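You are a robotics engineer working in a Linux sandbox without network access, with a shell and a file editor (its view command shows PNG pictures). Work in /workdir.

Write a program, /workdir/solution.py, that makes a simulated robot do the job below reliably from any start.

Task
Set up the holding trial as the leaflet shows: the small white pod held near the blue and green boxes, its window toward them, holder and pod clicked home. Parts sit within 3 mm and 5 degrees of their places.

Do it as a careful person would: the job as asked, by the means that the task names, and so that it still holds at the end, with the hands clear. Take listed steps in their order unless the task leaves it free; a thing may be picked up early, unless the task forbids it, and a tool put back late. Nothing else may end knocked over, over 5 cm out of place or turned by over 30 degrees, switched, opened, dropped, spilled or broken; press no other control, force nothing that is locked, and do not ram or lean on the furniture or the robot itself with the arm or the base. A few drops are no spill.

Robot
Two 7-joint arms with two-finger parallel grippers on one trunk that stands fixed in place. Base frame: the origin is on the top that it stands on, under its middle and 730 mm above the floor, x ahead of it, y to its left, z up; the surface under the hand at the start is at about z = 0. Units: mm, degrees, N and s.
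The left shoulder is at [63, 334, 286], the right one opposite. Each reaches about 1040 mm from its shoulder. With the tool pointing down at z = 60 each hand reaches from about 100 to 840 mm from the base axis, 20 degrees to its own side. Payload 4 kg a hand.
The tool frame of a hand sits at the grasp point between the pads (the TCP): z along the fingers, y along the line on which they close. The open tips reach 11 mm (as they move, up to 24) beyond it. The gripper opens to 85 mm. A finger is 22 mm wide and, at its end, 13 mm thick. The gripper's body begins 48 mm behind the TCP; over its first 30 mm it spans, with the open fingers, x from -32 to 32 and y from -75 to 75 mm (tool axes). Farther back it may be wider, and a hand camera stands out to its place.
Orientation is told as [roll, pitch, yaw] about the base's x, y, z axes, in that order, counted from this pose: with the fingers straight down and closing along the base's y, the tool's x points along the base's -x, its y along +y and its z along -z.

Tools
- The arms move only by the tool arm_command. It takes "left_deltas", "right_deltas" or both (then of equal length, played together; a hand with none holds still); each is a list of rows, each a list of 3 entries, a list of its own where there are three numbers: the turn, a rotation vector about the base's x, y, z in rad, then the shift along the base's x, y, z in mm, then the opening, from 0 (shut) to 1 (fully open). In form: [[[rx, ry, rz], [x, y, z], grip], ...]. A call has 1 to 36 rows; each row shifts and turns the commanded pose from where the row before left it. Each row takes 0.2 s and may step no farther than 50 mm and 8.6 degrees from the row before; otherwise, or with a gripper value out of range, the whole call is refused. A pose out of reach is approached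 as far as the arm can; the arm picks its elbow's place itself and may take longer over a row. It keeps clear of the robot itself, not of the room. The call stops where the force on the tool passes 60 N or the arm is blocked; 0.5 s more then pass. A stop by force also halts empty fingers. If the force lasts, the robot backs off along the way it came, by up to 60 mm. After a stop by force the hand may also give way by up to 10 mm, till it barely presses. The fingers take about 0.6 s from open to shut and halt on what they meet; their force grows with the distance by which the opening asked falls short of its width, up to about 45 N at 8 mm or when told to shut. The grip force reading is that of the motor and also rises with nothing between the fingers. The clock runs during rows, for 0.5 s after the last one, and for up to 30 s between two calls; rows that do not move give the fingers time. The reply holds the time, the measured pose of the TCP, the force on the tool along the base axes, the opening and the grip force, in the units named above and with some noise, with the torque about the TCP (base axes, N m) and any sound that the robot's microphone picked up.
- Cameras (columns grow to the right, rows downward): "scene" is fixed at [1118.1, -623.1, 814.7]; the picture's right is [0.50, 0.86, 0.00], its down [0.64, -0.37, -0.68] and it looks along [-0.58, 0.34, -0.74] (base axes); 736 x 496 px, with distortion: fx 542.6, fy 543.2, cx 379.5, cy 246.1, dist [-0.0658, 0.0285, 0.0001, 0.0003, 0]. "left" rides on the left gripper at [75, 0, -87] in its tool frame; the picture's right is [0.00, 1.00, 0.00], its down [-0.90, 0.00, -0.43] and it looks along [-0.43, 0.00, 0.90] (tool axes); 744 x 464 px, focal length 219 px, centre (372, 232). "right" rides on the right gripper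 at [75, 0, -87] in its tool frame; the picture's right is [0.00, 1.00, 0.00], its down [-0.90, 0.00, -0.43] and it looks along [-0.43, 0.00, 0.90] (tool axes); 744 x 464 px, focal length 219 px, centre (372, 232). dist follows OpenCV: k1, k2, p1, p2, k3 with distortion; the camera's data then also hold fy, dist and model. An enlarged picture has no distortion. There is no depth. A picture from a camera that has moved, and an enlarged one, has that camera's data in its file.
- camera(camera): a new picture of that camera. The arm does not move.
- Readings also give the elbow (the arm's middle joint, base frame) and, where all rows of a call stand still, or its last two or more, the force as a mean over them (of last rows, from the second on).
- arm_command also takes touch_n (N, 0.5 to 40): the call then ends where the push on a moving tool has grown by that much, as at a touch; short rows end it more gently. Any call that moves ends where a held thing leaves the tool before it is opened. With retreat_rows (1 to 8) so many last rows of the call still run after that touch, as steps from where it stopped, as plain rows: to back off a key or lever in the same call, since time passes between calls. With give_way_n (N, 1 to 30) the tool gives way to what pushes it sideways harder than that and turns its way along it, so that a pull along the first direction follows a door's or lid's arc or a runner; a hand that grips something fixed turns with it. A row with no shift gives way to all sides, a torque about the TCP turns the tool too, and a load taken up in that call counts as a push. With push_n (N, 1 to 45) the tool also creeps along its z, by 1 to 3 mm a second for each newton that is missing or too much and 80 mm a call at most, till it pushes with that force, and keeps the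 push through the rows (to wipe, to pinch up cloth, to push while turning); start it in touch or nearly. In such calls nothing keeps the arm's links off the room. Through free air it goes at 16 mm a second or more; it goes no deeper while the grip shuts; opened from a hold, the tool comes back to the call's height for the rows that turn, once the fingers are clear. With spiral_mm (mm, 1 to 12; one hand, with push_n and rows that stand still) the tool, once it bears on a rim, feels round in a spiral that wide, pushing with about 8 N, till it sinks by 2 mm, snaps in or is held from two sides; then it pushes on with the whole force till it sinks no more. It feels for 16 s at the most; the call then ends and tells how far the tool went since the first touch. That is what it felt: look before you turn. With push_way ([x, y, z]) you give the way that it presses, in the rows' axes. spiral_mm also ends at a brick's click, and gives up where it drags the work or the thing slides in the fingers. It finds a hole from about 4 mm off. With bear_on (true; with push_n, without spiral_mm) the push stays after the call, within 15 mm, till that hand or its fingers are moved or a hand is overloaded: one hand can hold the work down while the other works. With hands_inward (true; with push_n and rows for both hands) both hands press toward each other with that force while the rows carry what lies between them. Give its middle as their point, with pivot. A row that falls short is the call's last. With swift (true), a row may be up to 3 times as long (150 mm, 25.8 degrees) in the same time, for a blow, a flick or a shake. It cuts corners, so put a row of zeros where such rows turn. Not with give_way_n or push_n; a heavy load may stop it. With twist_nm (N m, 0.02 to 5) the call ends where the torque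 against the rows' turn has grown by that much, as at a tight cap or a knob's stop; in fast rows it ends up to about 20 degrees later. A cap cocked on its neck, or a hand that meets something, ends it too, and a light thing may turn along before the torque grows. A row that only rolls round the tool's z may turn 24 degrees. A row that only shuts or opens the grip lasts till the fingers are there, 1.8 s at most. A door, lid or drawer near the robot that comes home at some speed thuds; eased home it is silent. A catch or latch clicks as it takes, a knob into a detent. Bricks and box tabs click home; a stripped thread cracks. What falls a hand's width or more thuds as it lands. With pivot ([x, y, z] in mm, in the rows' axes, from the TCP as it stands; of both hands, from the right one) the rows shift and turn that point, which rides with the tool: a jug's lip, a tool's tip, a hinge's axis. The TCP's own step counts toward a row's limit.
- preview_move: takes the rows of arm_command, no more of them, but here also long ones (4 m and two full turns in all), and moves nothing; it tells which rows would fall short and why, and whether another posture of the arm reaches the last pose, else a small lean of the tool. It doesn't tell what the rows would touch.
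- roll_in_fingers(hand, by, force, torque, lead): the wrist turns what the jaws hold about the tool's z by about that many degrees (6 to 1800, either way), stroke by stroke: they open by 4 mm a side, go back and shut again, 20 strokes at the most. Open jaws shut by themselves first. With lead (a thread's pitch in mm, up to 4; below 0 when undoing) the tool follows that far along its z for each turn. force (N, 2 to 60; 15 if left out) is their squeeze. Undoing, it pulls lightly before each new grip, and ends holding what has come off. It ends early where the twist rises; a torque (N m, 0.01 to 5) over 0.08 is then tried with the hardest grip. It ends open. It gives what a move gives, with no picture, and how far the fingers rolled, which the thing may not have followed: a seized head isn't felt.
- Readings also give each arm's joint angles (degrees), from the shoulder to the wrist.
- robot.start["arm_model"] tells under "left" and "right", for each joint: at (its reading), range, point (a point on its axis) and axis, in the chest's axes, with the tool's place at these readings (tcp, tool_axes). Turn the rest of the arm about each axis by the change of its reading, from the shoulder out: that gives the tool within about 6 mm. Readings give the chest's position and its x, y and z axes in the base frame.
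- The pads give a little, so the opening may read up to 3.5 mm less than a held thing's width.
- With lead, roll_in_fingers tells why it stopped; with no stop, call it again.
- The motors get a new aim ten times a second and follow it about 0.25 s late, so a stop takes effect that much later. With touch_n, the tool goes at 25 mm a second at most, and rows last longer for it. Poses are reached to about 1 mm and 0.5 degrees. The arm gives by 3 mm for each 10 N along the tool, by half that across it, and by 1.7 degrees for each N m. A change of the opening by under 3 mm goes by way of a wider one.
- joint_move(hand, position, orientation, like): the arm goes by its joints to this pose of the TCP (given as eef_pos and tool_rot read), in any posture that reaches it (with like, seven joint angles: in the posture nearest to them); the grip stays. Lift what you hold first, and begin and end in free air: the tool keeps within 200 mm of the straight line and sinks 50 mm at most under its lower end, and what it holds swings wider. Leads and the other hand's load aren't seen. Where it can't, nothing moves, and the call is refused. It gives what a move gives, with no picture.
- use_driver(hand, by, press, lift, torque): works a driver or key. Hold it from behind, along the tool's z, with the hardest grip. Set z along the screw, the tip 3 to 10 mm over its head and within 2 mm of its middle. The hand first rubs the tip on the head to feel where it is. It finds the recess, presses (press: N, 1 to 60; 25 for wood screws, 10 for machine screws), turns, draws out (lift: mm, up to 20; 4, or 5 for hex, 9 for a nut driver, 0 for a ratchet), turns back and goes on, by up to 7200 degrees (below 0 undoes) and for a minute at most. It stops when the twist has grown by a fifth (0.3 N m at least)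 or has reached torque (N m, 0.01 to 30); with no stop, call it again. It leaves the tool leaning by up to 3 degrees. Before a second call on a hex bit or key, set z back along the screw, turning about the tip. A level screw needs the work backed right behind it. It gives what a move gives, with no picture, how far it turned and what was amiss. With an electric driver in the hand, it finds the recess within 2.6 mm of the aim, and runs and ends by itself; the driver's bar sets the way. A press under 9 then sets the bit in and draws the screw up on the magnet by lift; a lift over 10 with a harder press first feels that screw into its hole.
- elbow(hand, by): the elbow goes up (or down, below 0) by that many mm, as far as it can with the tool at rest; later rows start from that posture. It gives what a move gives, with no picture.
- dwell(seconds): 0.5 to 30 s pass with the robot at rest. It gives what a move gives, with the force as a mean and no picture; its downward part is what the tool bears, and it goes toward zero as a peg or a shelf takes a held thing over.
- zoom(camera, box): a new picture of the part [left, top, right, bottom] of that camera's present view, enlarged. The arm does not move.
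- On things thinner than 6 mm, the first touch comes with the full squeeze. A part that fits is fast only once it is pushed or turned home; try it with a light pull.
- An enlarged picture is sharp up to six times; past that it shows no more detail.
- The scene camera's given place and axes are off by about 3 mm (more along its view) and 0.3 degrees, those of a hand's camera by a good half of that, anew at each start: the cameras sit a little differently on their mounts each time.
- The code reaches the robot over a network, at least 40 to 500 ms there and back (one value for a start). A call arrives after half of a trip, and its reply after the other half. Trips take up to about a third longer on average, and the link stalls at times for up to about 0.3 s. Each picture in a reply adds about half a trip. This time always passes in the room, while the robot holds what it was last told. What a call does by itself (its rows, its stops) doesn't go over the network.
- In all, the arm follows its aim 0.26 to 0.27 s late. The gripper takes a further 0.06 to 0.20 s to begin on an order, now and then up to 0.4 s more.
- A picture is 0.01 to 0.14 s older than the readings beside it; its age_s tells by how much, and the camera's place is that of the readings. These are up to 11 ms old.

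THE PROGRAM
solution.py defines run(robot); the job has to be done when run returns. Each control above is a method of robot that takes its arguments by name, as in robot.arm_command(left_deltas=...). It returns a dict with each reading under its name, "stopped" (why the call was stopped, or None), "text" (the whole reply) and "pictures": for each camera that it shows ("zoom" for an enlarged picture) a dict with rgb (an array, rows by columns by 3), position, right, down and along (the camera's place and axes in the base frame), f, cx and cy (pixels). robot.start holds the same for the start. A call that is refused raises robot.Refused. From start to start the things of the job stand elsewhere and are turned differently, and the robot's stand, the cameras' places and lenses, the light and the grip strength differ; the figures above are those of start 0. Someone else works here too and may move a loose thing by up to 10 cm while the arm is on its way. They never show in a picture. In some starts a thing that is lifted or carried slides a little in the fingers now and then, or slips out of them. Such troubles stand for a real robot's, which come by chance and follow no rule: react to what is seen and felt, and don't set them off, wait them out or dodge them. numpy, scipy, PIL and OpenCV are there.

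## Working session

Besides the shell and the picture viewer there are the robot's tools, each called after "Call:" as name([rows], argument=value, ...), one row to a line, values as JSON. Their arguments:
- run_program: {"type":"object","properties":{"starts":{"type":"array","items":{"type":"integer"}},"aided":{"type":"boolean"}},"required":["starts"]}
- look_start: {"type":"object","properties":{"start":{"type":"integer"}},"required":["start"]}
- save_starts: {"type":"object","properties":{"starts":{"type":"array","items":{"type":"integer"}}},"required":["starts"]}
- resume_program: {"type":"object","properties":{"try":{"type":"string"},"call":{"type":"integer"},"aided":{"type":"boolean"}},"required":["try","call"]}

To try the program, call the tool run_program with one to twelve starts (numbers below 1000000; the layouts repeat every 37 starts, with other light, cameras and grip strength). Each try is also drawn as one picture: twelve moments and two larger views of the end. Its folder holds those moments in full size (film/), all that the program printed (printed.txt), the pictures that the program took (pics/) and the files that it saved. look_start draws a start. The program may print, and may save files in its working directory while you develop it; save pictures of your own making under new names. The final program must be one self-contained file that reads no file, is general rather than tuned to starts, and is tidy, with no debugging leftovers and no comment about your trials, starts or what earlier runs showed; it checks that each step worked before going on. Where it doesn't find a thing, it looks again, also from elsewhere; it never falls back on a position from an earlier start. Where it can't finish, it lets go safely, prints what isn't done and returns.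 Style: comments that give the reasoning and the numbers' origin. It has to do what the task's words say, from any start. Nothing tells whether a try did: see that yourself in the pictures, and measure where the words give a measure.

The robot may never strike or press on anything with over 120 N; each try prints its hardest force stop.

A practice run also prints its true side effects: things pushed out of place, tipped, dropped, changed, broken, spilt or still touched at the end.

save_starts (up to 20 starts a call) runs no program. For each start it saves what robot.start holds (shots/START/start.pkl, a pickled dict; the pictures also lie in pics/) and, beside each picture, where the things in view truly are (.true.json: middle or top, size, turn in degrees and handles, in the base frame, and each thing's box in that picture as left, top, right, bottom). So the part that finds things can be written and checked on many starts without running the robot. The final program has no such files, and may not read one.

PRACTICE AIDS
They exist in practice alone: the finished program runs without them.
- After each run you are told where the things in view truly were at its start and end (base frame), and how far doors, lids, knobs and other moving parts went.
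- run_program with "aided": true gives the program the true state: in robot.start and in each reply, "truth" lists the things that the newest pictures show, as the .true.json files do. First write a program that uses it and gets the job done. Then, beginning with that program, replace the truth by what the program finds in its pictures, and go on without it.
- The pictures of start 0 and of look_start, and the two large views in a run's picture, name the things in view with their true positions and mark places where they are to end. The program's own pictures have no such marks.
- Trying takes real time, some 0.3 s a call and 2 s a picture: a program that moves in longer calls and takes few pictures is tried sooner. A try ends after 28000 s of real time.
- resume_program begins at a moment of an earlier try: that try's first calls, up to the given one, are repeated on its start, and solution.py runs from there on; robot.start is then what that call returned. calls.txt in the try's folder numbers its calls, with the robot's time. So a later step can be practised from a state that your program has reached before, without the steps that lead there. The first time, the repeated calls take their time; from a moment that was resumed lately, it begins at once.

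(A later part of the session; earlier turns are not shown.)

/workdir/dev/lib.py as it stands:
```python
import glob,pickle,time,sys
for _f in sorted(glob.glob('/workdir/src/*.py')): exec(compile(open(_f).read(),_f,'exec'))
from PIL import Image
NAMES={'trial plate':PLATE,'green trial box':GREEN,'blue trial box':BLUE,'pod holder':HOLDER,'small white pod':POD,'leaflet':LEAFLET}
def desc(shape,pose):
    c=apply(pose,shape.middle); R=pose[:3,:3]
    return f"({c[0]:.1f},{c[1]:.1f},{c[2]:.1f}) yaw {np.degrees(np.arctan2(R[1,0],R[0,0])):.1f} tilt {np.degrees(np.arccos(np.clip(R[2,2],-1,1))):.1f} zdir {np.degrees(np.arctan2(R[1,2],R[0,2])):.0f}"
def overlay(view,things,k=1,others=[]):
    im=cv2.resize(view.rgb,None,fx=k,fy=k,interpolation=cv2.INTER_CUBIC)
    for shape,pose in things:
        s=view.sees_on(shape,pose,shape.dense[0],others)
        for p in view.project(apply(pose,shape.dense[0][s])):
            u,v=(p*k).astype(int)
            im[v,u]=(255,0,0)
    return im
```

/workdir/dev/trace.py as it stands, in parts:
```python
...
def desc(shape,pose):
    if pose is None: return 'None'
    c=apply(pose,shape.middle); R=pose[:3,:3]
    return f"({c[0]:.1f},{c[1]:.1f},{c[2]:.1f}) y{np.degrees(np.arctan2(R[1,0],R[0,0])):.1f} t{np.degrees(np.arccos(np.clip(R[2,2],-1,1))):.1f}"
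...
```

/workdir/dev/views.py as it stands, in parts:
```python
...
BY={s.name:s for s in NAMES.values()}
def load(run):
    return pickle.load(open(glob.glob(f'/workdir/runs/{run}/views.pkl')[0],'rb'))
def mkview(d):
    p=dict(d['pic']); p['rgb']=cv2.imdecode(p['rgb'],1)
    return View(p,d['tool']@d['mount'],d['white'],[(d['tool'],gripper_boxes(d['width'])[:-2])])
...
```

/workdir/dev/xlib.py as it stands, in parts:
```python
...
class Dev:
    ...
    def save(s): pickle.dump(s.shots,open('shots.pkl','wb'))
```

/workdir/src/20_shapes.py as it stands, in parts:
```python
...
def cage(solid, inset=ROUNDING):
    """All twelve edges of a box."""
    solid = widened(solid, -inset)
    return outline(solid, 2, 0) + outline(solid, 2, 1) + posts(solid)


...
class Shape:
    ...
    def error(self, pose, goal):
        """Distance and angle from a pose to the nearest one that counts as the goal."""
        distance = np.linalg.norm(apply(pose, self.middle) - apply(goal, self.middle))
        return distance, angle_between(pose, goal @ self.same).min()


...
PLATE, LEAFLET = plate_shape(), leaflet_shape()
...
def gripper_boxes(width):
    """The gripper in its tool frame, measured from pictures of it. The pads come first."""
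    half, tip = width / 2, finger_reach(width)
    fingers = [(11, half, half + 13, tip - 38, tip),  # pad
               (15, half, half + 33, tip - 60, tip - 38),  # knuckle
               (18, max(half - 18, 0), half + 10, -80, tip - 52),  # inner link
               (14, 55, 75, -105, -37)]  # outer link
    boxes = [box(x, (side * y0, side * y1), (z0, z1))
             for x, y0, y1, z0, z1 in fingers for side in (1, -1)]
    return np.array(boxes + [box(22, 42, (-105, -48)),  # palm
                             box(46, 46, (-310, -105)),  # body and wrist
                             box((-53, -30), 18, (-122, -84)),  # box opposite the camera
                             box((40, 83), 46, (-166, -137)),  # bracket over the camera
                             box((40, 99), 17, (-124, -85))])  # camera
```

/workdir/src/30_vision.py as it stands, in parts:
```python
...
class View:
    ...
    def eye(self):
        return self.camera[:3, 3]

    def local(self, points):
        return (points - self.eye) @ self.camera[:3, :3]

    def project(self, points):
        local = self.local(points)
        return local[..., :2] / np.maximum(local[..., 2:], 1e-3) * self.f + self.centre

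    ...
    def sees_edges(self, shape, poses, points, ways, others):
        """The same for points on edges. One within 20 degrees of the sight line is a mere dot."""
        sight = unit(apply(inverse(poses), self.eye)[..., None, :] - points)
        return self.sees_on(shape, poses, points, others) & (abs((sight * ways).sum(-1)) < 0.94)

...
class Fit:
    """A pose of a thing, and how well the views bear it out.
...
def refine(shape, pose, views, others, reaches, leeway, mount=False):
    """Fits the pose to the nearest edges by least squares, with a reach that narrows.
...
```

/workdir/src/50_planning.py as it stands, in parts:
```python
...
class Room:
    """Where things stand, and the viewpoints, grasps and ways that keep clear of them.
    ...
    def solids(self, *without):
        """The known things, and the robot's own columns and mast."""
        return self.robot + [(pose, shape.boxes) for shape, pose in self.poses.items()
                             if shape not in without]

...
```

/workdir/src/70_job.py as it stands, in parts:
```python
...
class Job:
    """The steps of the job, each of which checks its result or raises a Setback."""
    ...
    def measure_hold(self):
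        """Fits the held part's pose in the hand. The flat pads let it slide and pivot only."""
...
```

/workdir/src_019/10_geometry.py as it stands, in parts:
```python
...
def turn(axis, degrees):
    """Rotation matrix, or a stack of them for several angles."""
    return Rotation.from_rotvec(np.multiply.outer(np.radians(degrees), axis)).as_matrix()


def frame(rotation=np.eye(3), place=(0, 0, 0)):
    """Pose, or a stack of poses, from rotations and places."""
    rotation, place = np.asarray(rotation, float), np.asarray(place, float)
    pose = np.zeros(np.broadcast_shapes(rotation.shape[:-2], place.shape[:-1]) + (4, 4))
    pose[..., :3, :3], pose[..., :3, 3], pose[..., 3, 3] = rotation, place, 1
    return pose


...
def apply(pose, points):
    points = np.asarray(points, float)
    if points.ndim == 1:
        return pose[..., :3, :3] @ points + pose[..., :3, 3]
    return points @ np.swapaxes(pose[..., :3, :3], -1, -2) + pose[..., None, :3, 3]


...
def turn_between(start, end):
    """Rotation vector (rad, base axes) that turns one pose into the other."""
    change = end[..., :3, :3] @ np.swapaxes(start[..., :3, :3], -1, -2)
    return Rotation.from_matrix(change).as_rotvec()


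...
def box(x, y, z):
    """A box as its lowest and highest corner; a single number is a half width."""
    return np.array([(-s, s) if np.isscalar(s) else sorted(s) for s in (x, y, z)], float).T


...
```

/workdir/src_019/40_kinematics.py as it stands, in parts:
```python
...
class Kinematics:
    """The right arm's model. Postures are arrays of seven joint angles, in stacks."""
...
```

```bash
cd /workdir && grep -h calibrated runs/018*/log.txt runs/019*/log.txt runs/020*/log.txt | cut -c1-150; sed -n '/calibrated/,/STEP holder/p' runs/020_start28/log.txt | grep -v "posture fix" | cut -c1-200; sed -n '/STEP green/,/STEP blue/p' runs/020_start36/log.txt | grep -v "posture fix" | cut -c1-200; OMP_NUM_THREADS=1 python dev/views.py 020_start28 4 5 6 7
```

```text
 125.1 c35 calibrated [ 74.31  -0.98 -89.07] (590.2,-357.2,17.0) y134.8 t0.0 T(590, -357, 17) y135 t0
 119.1 c35 calibrated [ 75.32  -0.6  -86.86] (590.3,-357.3,17.0) y135.0 t0.0 T(590, -357, 17) y135 t0
 124.8 c37 calibrated [ 74.63   0.23 -86.68] (519.6,-286.6,17.0) y135.1 t0.0 T(520, -286, 17) y135 t0
 128.6 c39 calibrated [ 74.81  -0.48 -85.69] (625.6,-392.6,17.0) y135.0 t0.0 T(626, -393, 17) y135 t0
 111.9 c36 calibrated [ 76.04   0.41 -82.55] (448.8,-215.7,17.0) y135.0 t0.0 T(449, -216, 17) y135 t0
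 123.6 c35 calibrated [ 73.79  -0.63 -86.3 ] (590.3,-357.2,17.0) y135.0 t0.0 T(590, -357, 17) y135 t0
 117.2 c36 calibrated [ 75.48   1.93 -90.19] (519.7,-286.5,17.0) y135.0 t0.0 T(520, -286, 17) y135 t0
 128.2 c38 calibrated [ 76.55  -1.57 -89.35] (215.1,-320.0,17.0) y90.0 t0.0 T(215, -320, 17) y90 t0
 119.8 c35 calibrated [ 72.25   0.65 -86.25] (590.3,-357.2,17.0) y134.9 t0.0 T(590, -357, 17) y135 t0
 116.9 c37 calibrated [ 75.35  -1.55 -85.04] (519.7,-286.4,17.0) y134.9 t0.0 T(520, -286, 17) y135 t0
 126.3 c35 calibrated [ 72.59   0.53 -83.08] (590.3,-357.3,17.0) y135.0 t0.0 T(590, -357, 17) y135 t0
 124.5 c36 calibrated [ 76.93   2.   -88.72] (555.1,-322.0,17.0) y134.9 t0.0 T(555, -322, 17) y135 t0
 116.3 c36 calibrated [ 76.29   2.01 -88.23] (519.6,-286.5,17.0) y135.1 t0.0 T(520, -286, 17) y135 t0
 129.5 c40 calibrated [ 75.4   -0.78 -87.37] (659.0,-428.8,17.0) y134.8 t0.0 T(661, -428, 17) y135 t0
 122.8 c35 calibrated [ 76.47  -0.36 -87.3 ] (590.5,-357.1,17.0) y135.1 t0.0 T(590, -357, 17) y135 t0
 125.1 c39 calibrated [ 7.657e+01 -5.000e-02 -9.163e+01] (590.4,-357.1,17.0) y135.0 t0.0 T(590, -357, 17) y135 t0
 116.3 c37 calibrated [ 7.479e+01 -6.000e-02 -8.807e+01] (519.8,-286.4,17.0) y134.9 t0.0 T(520, -286, 17) y135 t0
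 123.1 c36 calibrated [ 76.23   0.47 -87.04] (590.1,-357.0,17.0) y134.8 t0.0 T(590, -357, 17) y135 t0
 119.1 c35 calibrated [ 76.59  -1.96 -87.29] (590.4,-357.2,17.0) y134.9 t0.0 T(590, -357, 17) y135 t0
 112.9 c36 calibrated [ 77.23  -1.05 -89.42] (519.8,-286.4,17.0) y135.1 t0.0 T(520, -286, 17) y135 t0
 129.5 c40 calibrated [ 75.4   -0.78 -87.37] (659.0,-428.8,17.0) y134.8 t0.0 T(661, -428, 17) y135 t0
 129.5 c40 STEP green box
 150.5 c52   search green v[8, 9] m0.76 e877 iv1.5 (862.8,-493.4,22.9) y65.1 t0.8 T(866, -494, 21) y65 t0 rival m0.77 e615  14s
 150.5 c52   transfer w28 tilt 21->20 tip [-28. -10.  39.] to (684.4,-454.3,30.0) y134.8 t0.0 q [[-12, 72, 0, 30, 6, 58, -15], [-21, 55, 0, 67, -23, 52, 79]] 1s
 168.5 c59   confirm green v10 m0.63 iv0.48 moved [3. 1.] (865.7,-493.0,22.2) y65.5 t1.1 T(866, -494, 21) y65 t0
 177.9 c65   hold v11 m0.77 change [-0.2 -0.8  0.7] [-0.2 -0.2  0.2] (864.8,-492.3,50.8) y65.3 t1.4 T(865, -493, 51) y65 t0 3s
 187.1 c69   hold v12 m0.79 change [ 0.  -0.2  0.2] [-0.1 -0.1 -0. ] (682.8,-453.3,54.9) y134.8 t0.1 T(684, -454, 55) y135 t1 4s
 189.4 c71   confirm plate v13 m0.90 iv0.72 moved [1.8 0.2] (659.6,-427.2,16.3) y135.0 t0.1 T(661, -428, 17) y135 t0
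 191.0 c73     arm_command {'touch_n': 5} heard None stopped in row 20 : the force on the tool changed by as mu [706.3, -472.8, 74.1] w 28.4 
 196.7 c75   hold v14 m0.77 change [ 0.  -0.   0.1] [-0.1  0.1  0.1] (685.3,-453.5,30.7) y134.8 t0.7 T(686, -454, 31) y135 t1 6s
 196.7 c75   push_home True snapped False err place [1.5 0.8] F [3.1, 0.7, 0.6]
 203.8 c79   confirm green v15 m0.84 iv0.47 moved [1.3 0.7] (684.9,-453.3,29.5) y135.1 t0.6 T(686, -453, 30) y135 t0
 203.8 c79 STEP blue box
 225.3 c91   search blue  v[16, 17] m0.64 e351 iv1.3 (696.2,-626.5,32.1) y62.5 t1.6 T(697, -626, 31) y60 t0 rival m0.53 e257  5s
 225.3 c91   transfer w50 tilt 2->1 tip [ 0.  0. 31.] to (676.0,-444.5,73.3) y135.1 t0.6 q [[-25, 72, 0, 28, 1, 82, -3], [-11, 53, 0, 61, 0, 65, 55]] 3s
 237.2 c97   confirm blue  v18 m0.85 iv0.48 moved [1.9 1.7] (696.4,-624.7,31.4) y60.9 t1.3 T(697, -626, 31) y60 t0
 246.7 c103   hold v19 m0.80 change [-0.2 -1.1  0.4] [ 0.1 -0.2 -0.2] (697.3,-624.2,60.8) y60.9 t1.5 T(697, -625, 61) y61 t1 5s
 256.1 c107   hold v20 m0.83 change [-0.1 -0.1  0.4] [0.1 0.2 0. ] (675.9,-443.9,99.1) y134.8 t0.6 T(677, -444, 100) y135 t1 5s
 258.4 c109   confirm green v21 m0.67 iv0.20 moved [0.2 0.3] (684.8,-453.1,29.4) y135.2 t0.5 T(686, -453, 30) y135 t0
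 259.9 c111     arm_command {'touch_n': 5} heard None stopped in row 20 : the force on the tool changed by as mu [676.7, -444.5, 97.0] w 50.3 
 265.8 c113   hold v22 m0.79 change [-0.1 -0.   0.3] [0.  0.2 0. ] (676.3,-443.5,73.5) y134.9 t0.7 T(678, -444, 75) y135 t1 5s
 265.8 c113   push_home False snapped False err place [2.4 0.7] F [-0.7, -3.1, -0.1]
 272.6 c118   hold v23 m0.83 change [-0.1  0.   0.1] [ 0. -0.  0.] (676.6,-443.4,97.8) y134.7 t0.6 T(678, -444, 99) y135 t1 5s
 274.9 c120   confirm green v24 m0.63 iv0.20 moved [0.7 0.5] (684.8,-452.6,29.4) y135.4 t0.6 T(686, -453, 30) y135 t0
 276.5 c122     arm_command {'touch_n': 5} heard None stopped in row 20 : the force on the tool changed by as mu [677.1, -444.5, 96.8] w 50.3 
 282.4 c124   hold v25 m0.79 change [ 0. -0.  0.] [-0.   0.1  0. ] (676.5,-443.6,73.0) y135.0 t0.7 T(678, -444, 74) y135 t1 5s
 282.4 c124   push_home False snapped False err place [2.5 0.7] F [-0.1, -1.8, -0.8]
 289.4 c129   hold v26 m0.83 change [-0. -0.  0.] [ 0. -0.  0.] (677.0,-442.4,98.2) y135.1 t0.7 T(678, -443, 100) y135 t1 6s
 291.7 c131   confirm green v27 m0.63 iv0.20 moved [0.9 0.6] (684.8,-452.4,29.3) y135.5 t0.5 T(686, -453, 30) y135 t0
 293.2 c133     arm_command {'touch_n': 5} heard None stopped in row 16 : the force on the tool changed by as mu [677.0, -444.8, 102.2] w 50.3 
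 316.8 c137   hold v28 m0.78 change [-0.1 -0.  -0.1] [ 0. -0. -0.] (676.8,-444.5,72.9) y136.1 t0.3 T(678, -445, 74) y136 t0 6s
 316.8 c137   push_home True snapped False err place [1.9 1.3] F [0.0, -0.7, 0.7]
 324.3 c141   confirm blue  v29 m0.81 iv0.37 moved [0.8 1. ] (676.8,-444.6,73.3) y136.0 t0.4 T(678, -445, 74) y136 t0
 324.3 c141 STEP holder
 123.1 c36 STEP green box
 144.0 c48   search green v[8, 9] m0.90 e1128 iv1.5 (846.8,-467.5,21.5) y172.8 t0.3 T(847, -468, 21) y173 t0 rival m0.88 e744  4s
 144.0 c48   transfer w56 tilt 20->20 tip [-11.   0.  20.] to (615.5,-382.5,30.0) y134.8 t0.0 q [[-10, 70, 0, 37, -1, 52, 4], [2, 44, 0, 98, 33, 28, -75]] 1s
 160.7 c55   confirm green v10 m0.81 iv0.56 moved [0.9 0.4] (847.6,-467.7,21.9) y172.7 t0.1 T(847, -468, 21) y173 t0
 169.4 c61   hold v11 m0.73 change [-1.1 -0.  -0.4] [-0.1 -2.7  0.1] (845.9,-468.5,51.2) y172.7 t2.7 T(847, -469, 50) y173 t0 5s
 177.8 c65   hold v12 m0.71 change [-0.1 -0.   0. ] [ 0.  -0.1 -0. ] (616.0,-382.7,54.0) y134.8 t0.0 T(617, -384, 53) y135 t3 6s
 180.0 c67   confirm plate v13 m0.69 iv0.17 moved [0.2 0.2] (590.3,-357.0,17.1) y134.9 t0.2 T(590, -357, 17) y135 t0
 181.4 c69     arm_command {'touch_n': 5} heard None stopped in row 16 : the force on the tool changed by as mu [620.1, -386.6, 54.4] w 56.1 
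 204.2 c73   hold v14 m0.66 change [-0.2 -0.1 -0.1] [-0.1  0.1  0. ] (615.4,-381.8,34.5) y135.8 t1.2 T(616, -383, 34) y135 t5 3s
 204.2 c73   push_home False snapped False err place [4.5 1.5] F [-0.9, -0.5, 0.2]
 210.7 c78   hold v15 m0.65 change [-0.2 -0.  -0. ] [-0.  -0.1  0.1] (616.1,-381.6,55.4) y134.7 t0.1 T(617, -383, 55) y134 t4 5s
 212.8 c80   confirm plate v16 m0.69 iv0.17 moved [0.2 0.2] (590.3,-357.0,17.1) y134.8 t0.2 T(590, -357, 17) y135 t0
 214.2 c82     arm_command {'touch_n': 5} heard None stopped in row 17 : the force on the tool changed by as mu [619.0, -386.4, 53.5] w 56.1 
 218.2 c83     arm_command {'push_n': 8, 'spiral_mm': 3} heard None stopped in row 3 : it sank and bears again, or is held fro [618.1, -385.9, 48.9] w 56.1 [-1.0, 0.5, -4.5]
 235.4 c85   hold v17 m0.67 change [ 0.4  0.1 -0.1] [ 0.  -0.1  0. ] (614.7,-382.2,30.8) y134.9 t1.5 T(615, -383, 30) y135 t1 4s
 235.4 c85   push_home True snapped False err place [1.2 1.5] F [0.3, -0.1, 0.0]
 242.3 c89   confirm green v18 m0.80 iv0.60 moved [0.4 0.3] (615.2,-382.5,30.3) y135.0 t0.2 T(615, -383, 30) y135 t0
 242.3 c89 STEP blue box
 316.2 c132 STEP green box
 348.6 c145 STEP blue box
```

View /workdir/v.png

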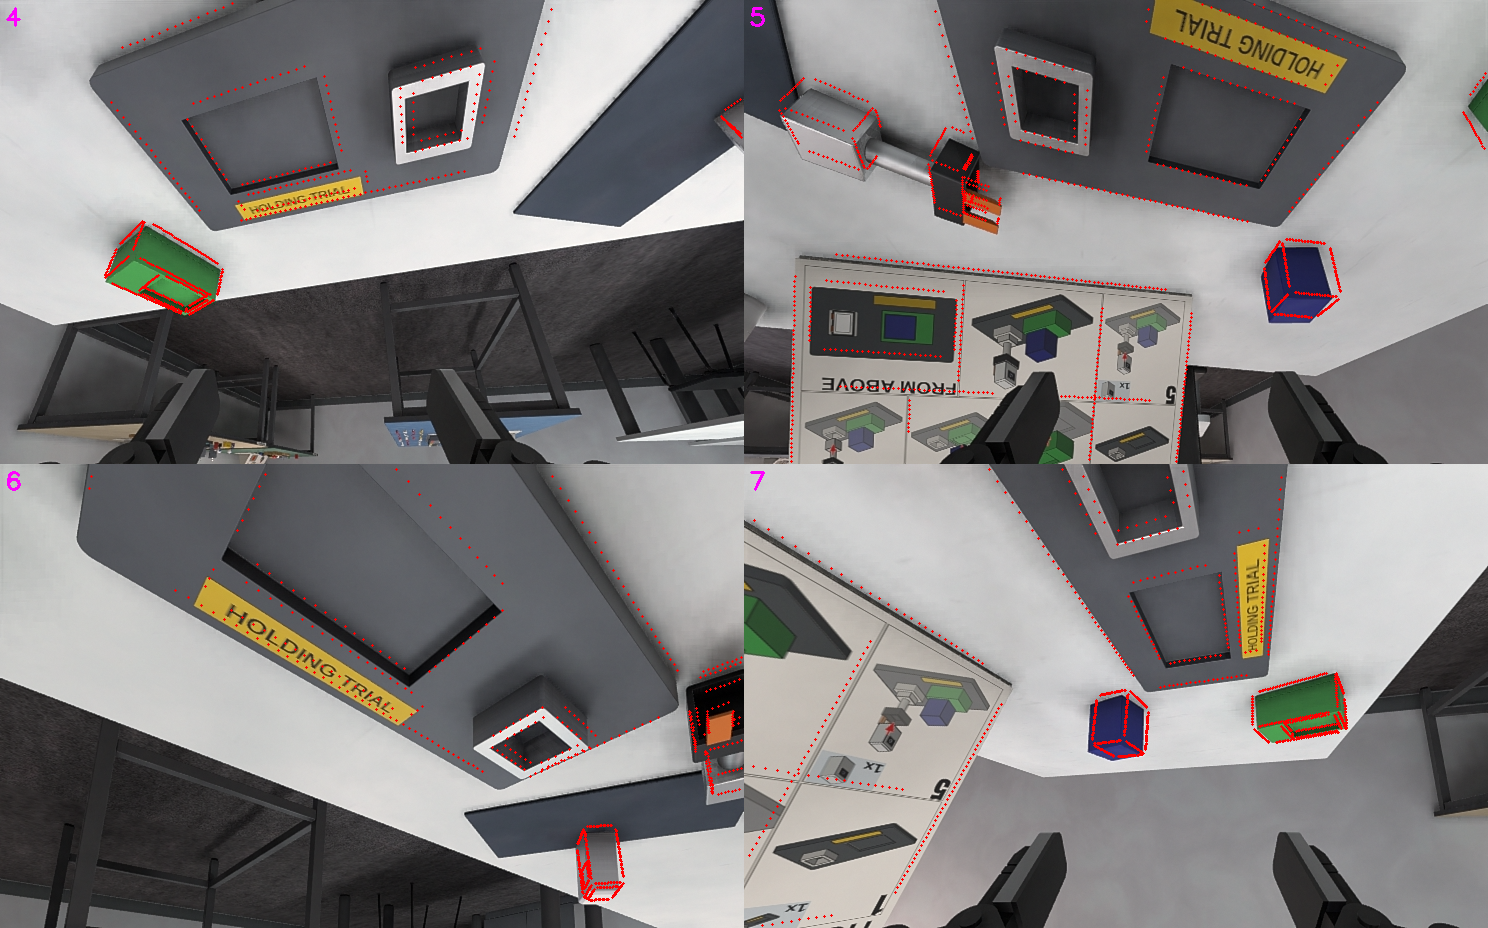

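```bash
cd /workdir && cat > dev/c1.py <<'E'
exec(open('/workdir/dev/views.py').read().split("if __name__")[0])
for run in sys.argv[1:]:
    D=load(run); V=D['views']; k=[i for i in range(len(V)-1) if abs(V[i]['mount']-V[i+1]['mount']).max()>1e-6][0]
    room=Room(Kinematics(D['start'])); room.poses.update({BY[k]:p for k,p in V[k]['poses'].items()})
    p0=room.poses[PLATE]; others=room.solids(PLATE); t=V[k]['truth']['plate']
    print(run,t['centre'],'init',desc(PLATE,p0))
    for name,sched,rep in (('old',(7,5,3,2,1.2,1.2,0.8,0.8),1),('old x2',(7,5,3,2,1.2,1.2,0.8,0.8),2),('wide',(12,10,8,6,4,3,2,1.2,1.2,0.8,0.8),1)):
        views=[mkview(d) for d in V[k-3:k+1]]
        pose=frame(turn(Z,np.degrees(np.arctan2(p0[1,0],p0[0,0]))),p0[:3,3]*(1,1,0)); C=np.eye(4)
        for _ in range(rep):
            pose,c=refine(PLATE,pose,views,others,sched,(0.05,0.05,3,10,10,0.1),mount=True); C=C@c
        print('  ',name,desc(PLATE,pose)[:32],'m',np.round([Fit(PLATE,pose,[v],others).match for v in views],2),'corr',np.round(np.degrees(turn_between(np.eye(4),C)),2),np.round(C[:3,3],1))
E
OMP_NUM_THREADS=1 python dev/c1.py 020_start28 020_start3 019_start26 020_start18 020_start36 019_start9 019_start2
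```

```text
020_start28 [661.0, -428.0, 17.0] init (656.8,-428.7,16.7) yaw 135.0 tilt 0.1 zdir 130
   old (659.0,-428.8,17.0) yaw 134.8 ti m [0.21 0.88 0.36 0.75] corr [-0.02  0.02 -0.03] [-0.4 -0.7 -1.1]
   old x2 (661.1,-427.9,17.0) yaw 134.9 ti m [0.87 0.88 0.89 0.89] corr [0.06 0.1  0.05] [ 0.7 -1.1 -2.9]
   wide (661.1,-427.9,17.0) yaw 134.9 ti m [0.87 0.89 0.88 0.89] corr [0.09 0.06 0.06] [ 0.8 -1.  -2.9]
020_start3 [590.0, -357.0, 17.0] init (590.3,-357.2,17.4) yaw 135.1 tilt 0.2 zdir -169
   old (590.5,-357.1,17.0) yaw 135.1 ti m [0.89 0.87 0.89 0.88] corr [-0.07 -0.01  0.15] [-0.8 -0.2 -0.7]
   old x2 (590.5,-357.1,17.0) yaw 135.1 ti m [0.89 0.87 0.89 0.87] corr [-0.08 -0.02  0.2 ] [-0.8 -0.3 -0.7]
   wide (590.5,-357.1,17.0) yaw 135.1 ti m [0.89 0.87 0.89 0.88] corr [-0.07 -0.01  0.15] [-0.8 -0.2 -0.7]
019_start26 [449.0, -216.0, 17.0] init (447.0,-215.3,16.0) yaw 135.0 tilt 0.3 zdir -165
   old (448.8,-215.7,17.0) yaw 135.0 ti m [0.89 0.86 0.86 0.88] corr [ 0.02 -0.02  0.02] [ 1.3 -3.2  3.3]
   old x2 (448.8,-215.7,17.1) yaw 135.0 ti m [0.89 0.85 0.86 0.88] corr [-0.   -0.06  0.02] [ 1.5 -3.3  3.4]
   wide (448.8,-215.7,17.0) yaw 135.0 ti m [0.89 0.86 0.86 0.88] corr [ 0.02 -0.02  0.02] [ 1.3 -3.2  3.3]
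020_start18 [590.0, -357.0, 17.0] init (590.1,-356.8,23.5) yaw 134.8 tilt 0.1 zdir 150
   old (590.3,-357.3,17.0) yaw 135.0 ti m [0.89 0.87 0.89 0.89] corr [-0.01  0.02 -0.01] [0.6 1.7 4.9]
   old x2 (590.3,-357.3,17.0) yaw 135.0 ti m [0.89 0.87 0.89 0.89] corr [ 0.03  0.02 -0.  ] [0.6 1.8 5. ]
   wide (590.3,-357.3,17.0) yaw 135.0 ti m [0.89 0.87 0.89 0.89] corr [-0.01  0.02 -0.01] [0.6 1.7 4.9]
020_start36 [590.0, -357.0, 17.0] init (588.6,-358.0,14.1) yaw 134.5 tilt 0.4 zdir 137
   old (590.1,-357.0,17.0) yaw 134.8 ti m [0.89 0.84 0.89 0.88] corr [ 0.03  0.01 -0.21] [ 0.8 -2.  -0.9]
   old x2 (590.1,-357.0,17.0) yaw 134.9 ti m [0.89 0.85 0.88 0.88] corr [-0.01  0.01 -0.26] [ 0.9 -2.2 -1. ]
   wide (590.1,-357.0,17.0) yaw 134.8 ti m [0.89 0.84 0.89 0.88] corr [ 0.03  0.01 -0.21] [ 0.8 -2.  -0.9]
019_start9 [215.0, -320.0, 17.0] init (216.9,-321.9,14.5) yaw 90.0 tilt 0.1 zdir 95
   old (215.1,-320.0,17.0) yaw 90.0 til m [0.86 0.87 0.88 0.85] corr [-0.   -0.07 -0.09] [-1.7 -0.9 -2.8]
   old x2 (215.1,-320.0,17.0) yaw 90.0 til m [0.86 0.87 0.88 0.86] corr [-0.04 -0.04 -0.11] [-1.7 -1.  -3. ]
   wide (215.1,-320.0,17.0) yaw 90.0 til m [0.86 0.87 0.88 0.85] corr [-0.   -0.07 -0.09] [-1.7 -0.9 -2.8]
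019_start2 [626.0, -393.0, 17.0] init (625.9,-393.6,18.5) yaw 135.0 tilt 0.4 zdir 156
   old (625.6,-392.6,17.0) yaw 135.0 ti m [0.86 0.87 0.82 0.88] corr [-0.01 -0.06  0.02] [-1.1 -0.2  1.5]
   old x2 (625.6,-392.6,17.0) yaw 135.0 ti m [0.86 0.87 0.81 0.88] corr [-0.   -0.08  0.04] [-1.1 -0.2  1.5]
   wide (625.6,-392.6,17.0) yaw 135.0 ti m [0.86 0.87 0.82 0.88] corr [-0.01 -0.06  0.02] [-1.1 -0.2  1.5]
```

```bash
cd /workdir && OMP_NUM_THREADS=1 python dev/views.py 020_start36 10 11 12 14
```

```text
(no output)
```

View /workdir/v.png

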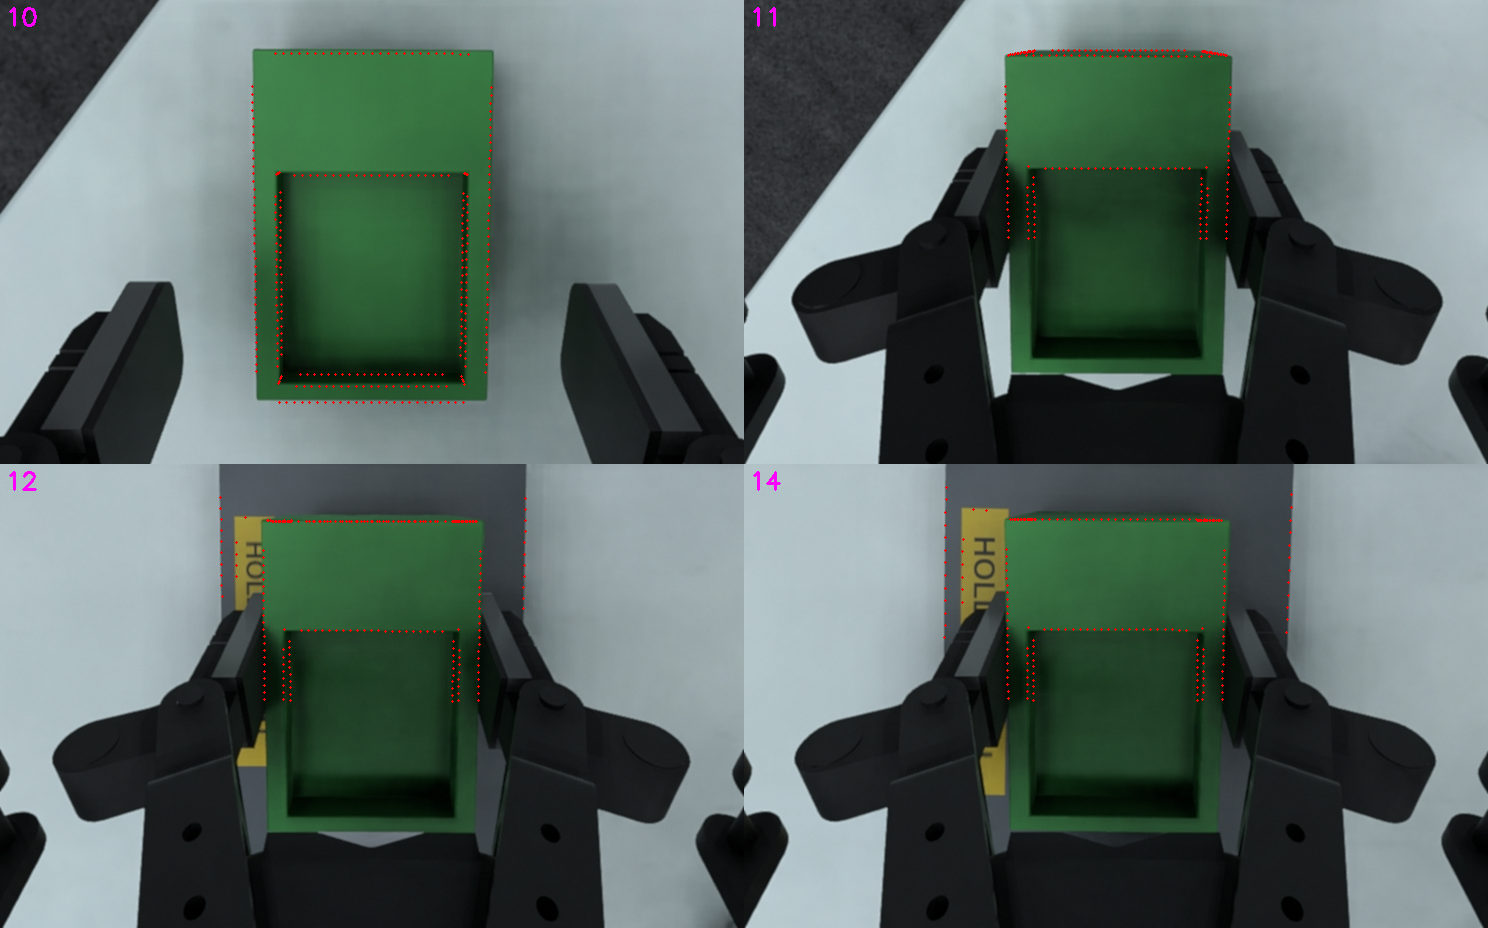

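```bash
cd /workdir && cat > dev/g1.py <<'E'
exec(open('/workdir/dev/views.py').read().split("if __name__")[0])
ims=[]
cols=[(255,0,0)]*2+[(0,255,0)]*2+[(0,128,255)]*2+[(255,255,0)]*2+[(255,0,255)]*9
for a in sys.argv[1:]:
    run,i=a.split(':'); d=load(run)['views'][int(i)]; v=mkview(d)
    im=(255*(v.rgb/255.)**0.5).astype(np.uint8)
    for b,c in zip(BL(d['width']) if 'BL' in globals() else gripper_boxes(d['width'])[:-2],cols):
        for e in cage(b,0):
            P=apply(d['tool'],np.linspace(e[0],e[1],60)); P=P[v.local(P)[:,2]>5]
            for x in v.project(P):
                if abs(x).max()<3000: cv2.circle(im,(int(x[0]),int(x[1])),1,c,-1)
    cv2.putText(im,f"{d['width']:.0f}",(5,25),0,0.8,(255,0,255),2); ims.append(im)
while len(ims)%2: ims.append(ims[0]*0)
Image.fromarray(np.vstack([np.hstack(ims[k:k+2]) for k in range(0,len(ims),2)])).save('/workdir/v.png')
E
OMP_NUM_THREADS=1 python dev/g1.py 020_start36:11 020_start28:11 020_start28:19 020_start3:28 020_start36:1 020_start3:116
```

```text
(no output)
```

View /workdir/v.png

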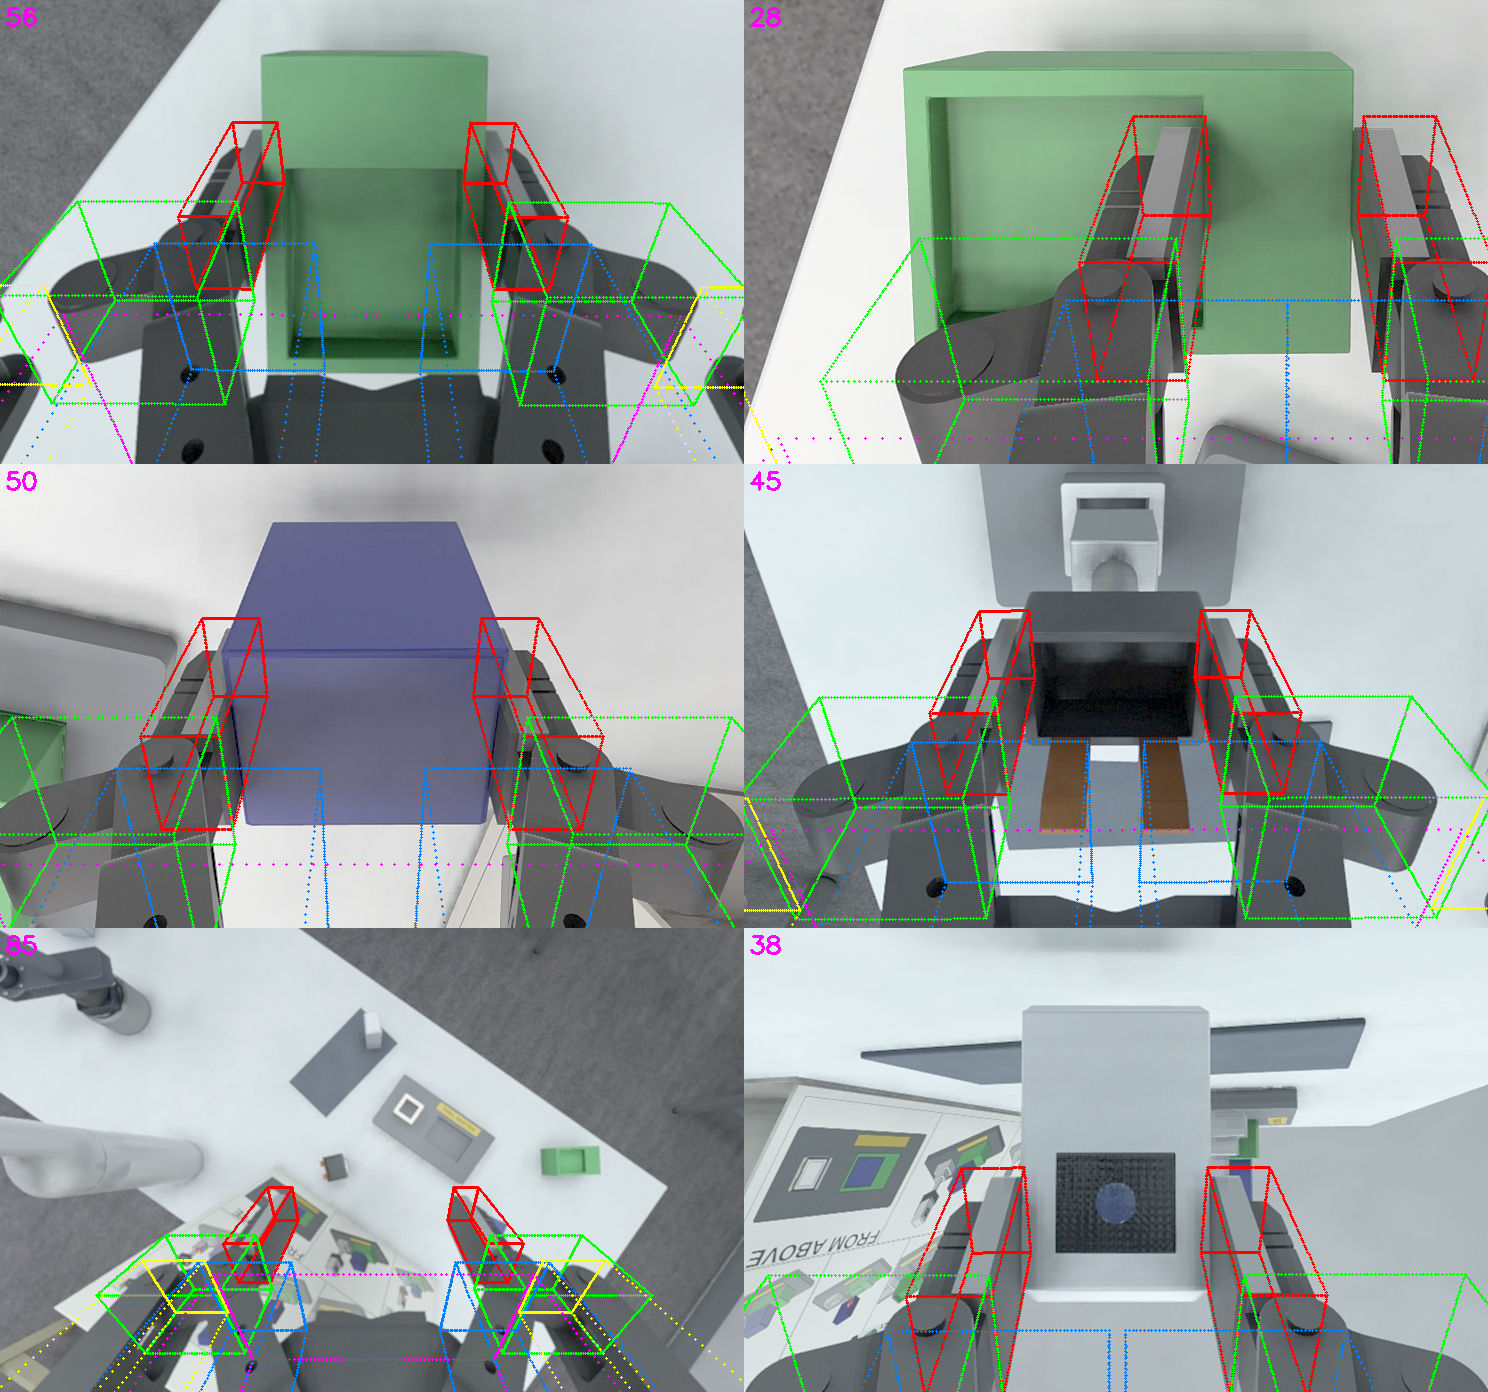

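```bash
cd /workdir && cat > dev/h5.py <<'E'
exec(open('/workdir/dev/views.py').read().split("if __name__")[0])
class A: pass
rows=[]
for run in sys.argv[1:]:
  D=load(run); V=D['views']; last=None; out=[]
  for i,d in enumerate(V):
    if not d['held'] or d['held'] in d['poses']: 
        if not d['held']: last=None
        continue
    if V[i-1]['held'] and abs(V[i-1]['tool']-d['tool']).max()<1.5 and V[i-1]['call']==d['call']-2: continue
    j=Job.__new__(Job); j.arm=A(); j.arm.pose=d['tool']; j.arm.width=d['width']; v=mkview(d); j.arm.look=lambda p=None: v
    j.room=Room(Kinematics(D['start'])); j.room.poses.update({BY[k]:p for k,p in d['poses'].items()}); j.poses=j.room.poses
    j.held=BY[d['held']]; j.hold=d['hold'] if last is None else last; j.span=d['width']
    try: j.measure_hold()
    except Setback as e: print(run,i,e); continue
    t=d['truth'][d['held']]; last=j.hold
    f=Fit(j.held,d['tool']@j.hold,[v],j.room.solids()); P=d['tool']@j.hold
    e=np.linalg.norm(apply(P,j.held.middle)-t['centre']); tl=np.degrees(np.arccos(P[2,2])); dt=min(abs(tl-t['tilt']),abs(180-tl-t['tilt']))
    rows.append((d['held'],f.match,e,dt))
    if e>1.5 or dt>1.2 or f.match<0.5: print(run,i,d['held'][:5],f'm{f.match:.2f} iv{f.in_view:.2f} err {e:.1f} tilt {tl:.1f}',t['tilt'])
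for n in ('green box','blue box','holder','pod'):
    a=np.array([r[1:] for r in rows if r[0]==n])
    if len(a): print(n,len(a),a.mean(0).round(2))
E
python - <<'E'
def sub(p,a,b,n=1):
    s=open(p).read(); assert s.count(a)>=1,(p,a); open(p,'w').write(s.replace(a,b))
S='src/20_shapes.py'
sub(S,"(18, max(half - 18, 0), half + 10, -80, tip - 52),","(18, np.clip(half - 1, 0, 28), half + 10, -80, tip - 52),")
sub(S,"box(22, 42, (-105, -48)),","box(22, 42, (-105, -56)),")
E
(OMP_NUM_THREADS=1 python dev/h5.py 020_start36 019_start13 020_start18 020_start5 020_start14 > /tmp/a.txt 2>&1 &  OMP_NUM_THREADS=1 python dev/h5.py 019_start9 020_start31 > /tmp/b.txt 2>&1; wait); cat /tmp/a.txt /tmp/b.txt
```

```text
019_start13 28 holde m0.69 iv0.37 err 1.5 tilt 2.0 0
019_start13 30 holde m0.68 iv0.33 err 1.5 tilt 2.0 0
019_start13 31 holde m0.67 iv0.32 err 1.4 tilt 2.4 1
019_start13 32 holde m0.66 iv0.34 err 1.5 tilt 3.5 2
019_start13 34 holde m0.68 iv0.32 err 1.3 tilt 1.7 0
019_start13 35 holde m0.68 iv0.32 err 0.8 tilt 1.6 0
019_start13 36 holde m0.67 iv0.34 err 1.3 tilt 1.4 0
019_start13 38 holde m0.70 iv0.32 err 0.3 tilt 1.4 0
019_start13 39 holde m0.67 iv0.32 err 0.4 tilt 1.5 0
019_start13 42 holde m0.68 iv0.32 err 0.4 tilt 1.6 0
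019_start13 44 holde m0.67 iv0.34 err 0.7 tilt 1.5 0
020_start5 44 pod m0.59 iv0.26 err 29.2 tilt 17.9 1
020_start5 48 pod m0.72 iv0.52 err 1.5 tilt 0.5 0
green box 17 [0.76 0.9  0.42]
blue box 15 [0.81 0.56 0.72]
holder 30 [0.69 0.84 0.84]
pod 15 [0.71 2.7  1.43]
019_start9 28 blue  m0.76 iv0.58 err 0.5 tilt 1.5 0
019_start9 37 holde m0.68 iv0.50 err 3.1 tilt 0.4 0
019_start9 47 holde m0.48 iv0.53 err 0.2 tilt 0.5 1
019_start9 48 holde m0.50 iv0.51 err 2.2 tilt 1.0 2
019_start9 65 holde m0.49 iv0.53 err 0.8 tilt 1.3 1
019_start9 66 holde m0.57 iv0.57 err 2.3 tilt 3.1 3
019_start9 68 holde m0.55 iv0.53 err 1.7 tilt 1.4 2
019_start9 69 holde m0.58 iv0.51 err 2.9 tilt 3.6 3
019_start9 70 holde m0.56 iv0.56 err 2.8 tilt 2.0 1
019_start9 72 holde m0.54 iv0.56 err 2.7 tilt 1.9 1
019_start9 86 holde m0.60 iv0.51 err 2.3 tilt 0.6 0
019_start9 90 the holder can't be made out in the hand
019_start9 94 holde m0.49 iv0.56 err 1.2 tilt 2.3 4
019_start9 126 holde m0.50 iv0.58 err 0.5 tilt 0.4 1
019_start9 129 holde m0.62 iv0.51 err 2.3 tilt 1.7 2
019_start9 130 holde m0.54 iv0.57 err 1.7 tilt 2.0 2
019_start9 132 holde m0.49 iv0.54 err 1.3 tilt 1.9 2
019_start9 149 holde m0.62 iv0.56 err 4.0 tilt 3.0 2
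019_start9 150 holde m0.62 iv0.56 err 3.6 tilt 1.3 1
019_start9 152 holde m0.64 iv0.53 err 3.6 tilt 1.5 0
019_start9 153 the holder can't be made out in the hand
019_start9 156 holde m0.49 iv0.53 err 1.5 tilt 0.7 1
019_start9 174 holde m0.63 iv0.51 err 3.7 tilt 1.1 0
019_start9 194 pod m0.73 iv0.49 err 1.7 tilt 0.2 0
green box 6 [0.8  0.59 0.37]
blue box 6 [0.71 0.66 0.93]
holder 65 [0.58 1.23 0.44]
pod 10 [0.72 0.78 0.3 ]
```

```bash
cd /workdir && cat > dev/h6.py <<'E'
exec(open('/workdir/dev/views.py').read().split("if __name__")[0])
class A: pass
ims=[]
_F=Fit
for a in sys.argv[1:]:
    run,i=a.split(':'); D=load(run); d=D['views'][int(i)]
    j=Job.__new__(Job); j.arm=A(); j.arm.pose=d['tool']; j.arm.width=d['width']; v=mkview(d); j.arm.look=lambda p=None: v
    j.room=Room(Kinematics(D['start'])); j.room.poses.update({BY[k]:p for k,p in d['poses'].items()}); j.poses=j.room.poses
    j.held=sh=BY[d['held']]; j.hold=d['hold']; j.span=d['width']; t=d['truth'][d['held']]
    print(a,'truth tilt',t['tilt'])
    def Fit(*x):
        f=_F(*x); print(f'   m{f.match:.2f} e{f.evidence:.0f} iv{f.in_view:.2f} slide',np.round(sh.error(f.pose,d['tool']@d['hold']),1),'err',np.round(apply(f.pose,sh.middle)-t['centre'],1),'tilt %.1f'%np.degrees(np.arccos(f.pose[2,2]))); return f
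    try: j.measure_hold()
    except Setback as e: print(e)
    for p in (d['tool']@d['hold'],d['tool']@j.hold):
        k=2; im=cv2.resize(v.rgb,None,fx=k,fy=k,interpolation=cv2.INTER_CUBIC); im=(255*(im/255.)**0.7).astype(np.uint8)
        s=v.sees_edges(sh,p,*sh.dense,j.room.solids()); px=v.project(apply(p,sh.dense[0][s]))*k
        for x in px: cv2.circle(im,(int(x[0]),int(x[1])),2,(255,0,0),-1)
        ims.append(im[:,444:1044])
n=4 if len(ims)>2 else 2
while len(ims)%n: ims.append(ims[0]*0)
im=Image.fromarray(np.vstack([np.hstack(ims[k:k+n]) for k in range(0,len(ims),n)])); im.thumbnail((1800,1800)); im.save('/workdir/v.png')
E
OMP_NUM_THREADS=1 python dev/h6.py 020_start5:44 019_start13:28 019_start9:149 019_start9:37
```

```text
020_start5:44 truth tilt 1
   m0.25 e44 iv0.48 slide [0.5 0.8] err [-1.4  1.9  4. ] tilt 0.7
   m0.33 e89 iv0.48 slide [3.5 0.6] err [-0.7  1.3  0.8] tilt 0.6
   m0.43 e148 iv0.48 slide [4.7 1.3] err [-0.1  0.5 -0.1] tilt 1.4
   m0.43 e149 iv0.48 slide [4.7 1.2] err [-0.1  0.5 -0.1] tilt 1.4
   m0.55 e143 iv0.47 slide [10.3 13.9] err [ 2.9 -4.8 -1.9] tilt 13.8
   m0.55 e103 iv0.26 slide [21.3 16.7] err [ -8.2  14.7 -11.9] tilt 16.6
019_start13:28 truth tilt 0
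   m0.48 e208 iv0.32 slide [0.1 0.1] err [-0.8  0.2  0.2] tilt 0.2
   m0.48 e206 iv0.32 slide [0.2 0.1] err [-0.7  0.1  0.1] tilt 0.1
   m0.69 e276 iv0.37 slide [0.8 1.8] err [-1.3  0.8  0.1] tilt 2.0
   m0.48 e205 iv0.32 slide [0.3 0.2] err [-0.7  0.1  0. ] tilt 0.2
   m0.68 e240 iv0.35 slide [15.9  9.7] err [  3.9  -4.4 -14.2] tilt 9.6
   m0.68 e240 iv0.35 slide [15.9  9.7] err [  3.9  -4.4 -14.2] tilt 9.6
019_start9:149 truth tilt 2
   m0.39 e182 iv0.53 slide [0.9 0.6] err [-1.1 -0.9 -2.3] tilt 0.6
   m0.48 e245 iv0.53 slide [3.6 1.5] err [ 0.4 -0.8  0.5] tilt 1.2
   m0.62 e306 iv0.56 slide [6.6 2.6] err [ 3.1 -0.8  2.6] tilt 3.0
   m0.62 e305 iv0.56 slide [6.6 2.6] err [ 3.1 -0.8  2.5] tilt 3.0
   m0.62 e302 iv0.56 slide [6.6 2.7] err [ 3.1 -0.8  2.5] tilt 3.0
   m0.61 e300 iv0.56 slide [6.6 2.6] err [ 3.1 -0.8  2.5] tilt 3.0
019_start9:37 truth tilt 0
   m0.58 e322 iv0.50 slide [0.2 0.3] err [0.3 0.3 0.4] tilt 0.2
   m0.56 e322 iv0.51 slide [0.5 0.3] err [0.1 0.5 0.3] tilt 0.3
   m0.66 e282 iv0.46 slide [3.2 1.3] err [ 1.3 -2.4  2. ] tilt 1.3
   m0.66 e281 iv0.46 slide [3.2 1.3] err [ 1.3 -2.4  2. ] tilt 1.3
   m0.66 e282 iv0.46 slide [3.2 1.3] err [ 1.3 -2.4  2. ] tilt 1.3
   m0.66 e282 iv0.46 slide [3.2 1.3] err [ 1.3 -2.4  2. ] tilt 1.3
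```

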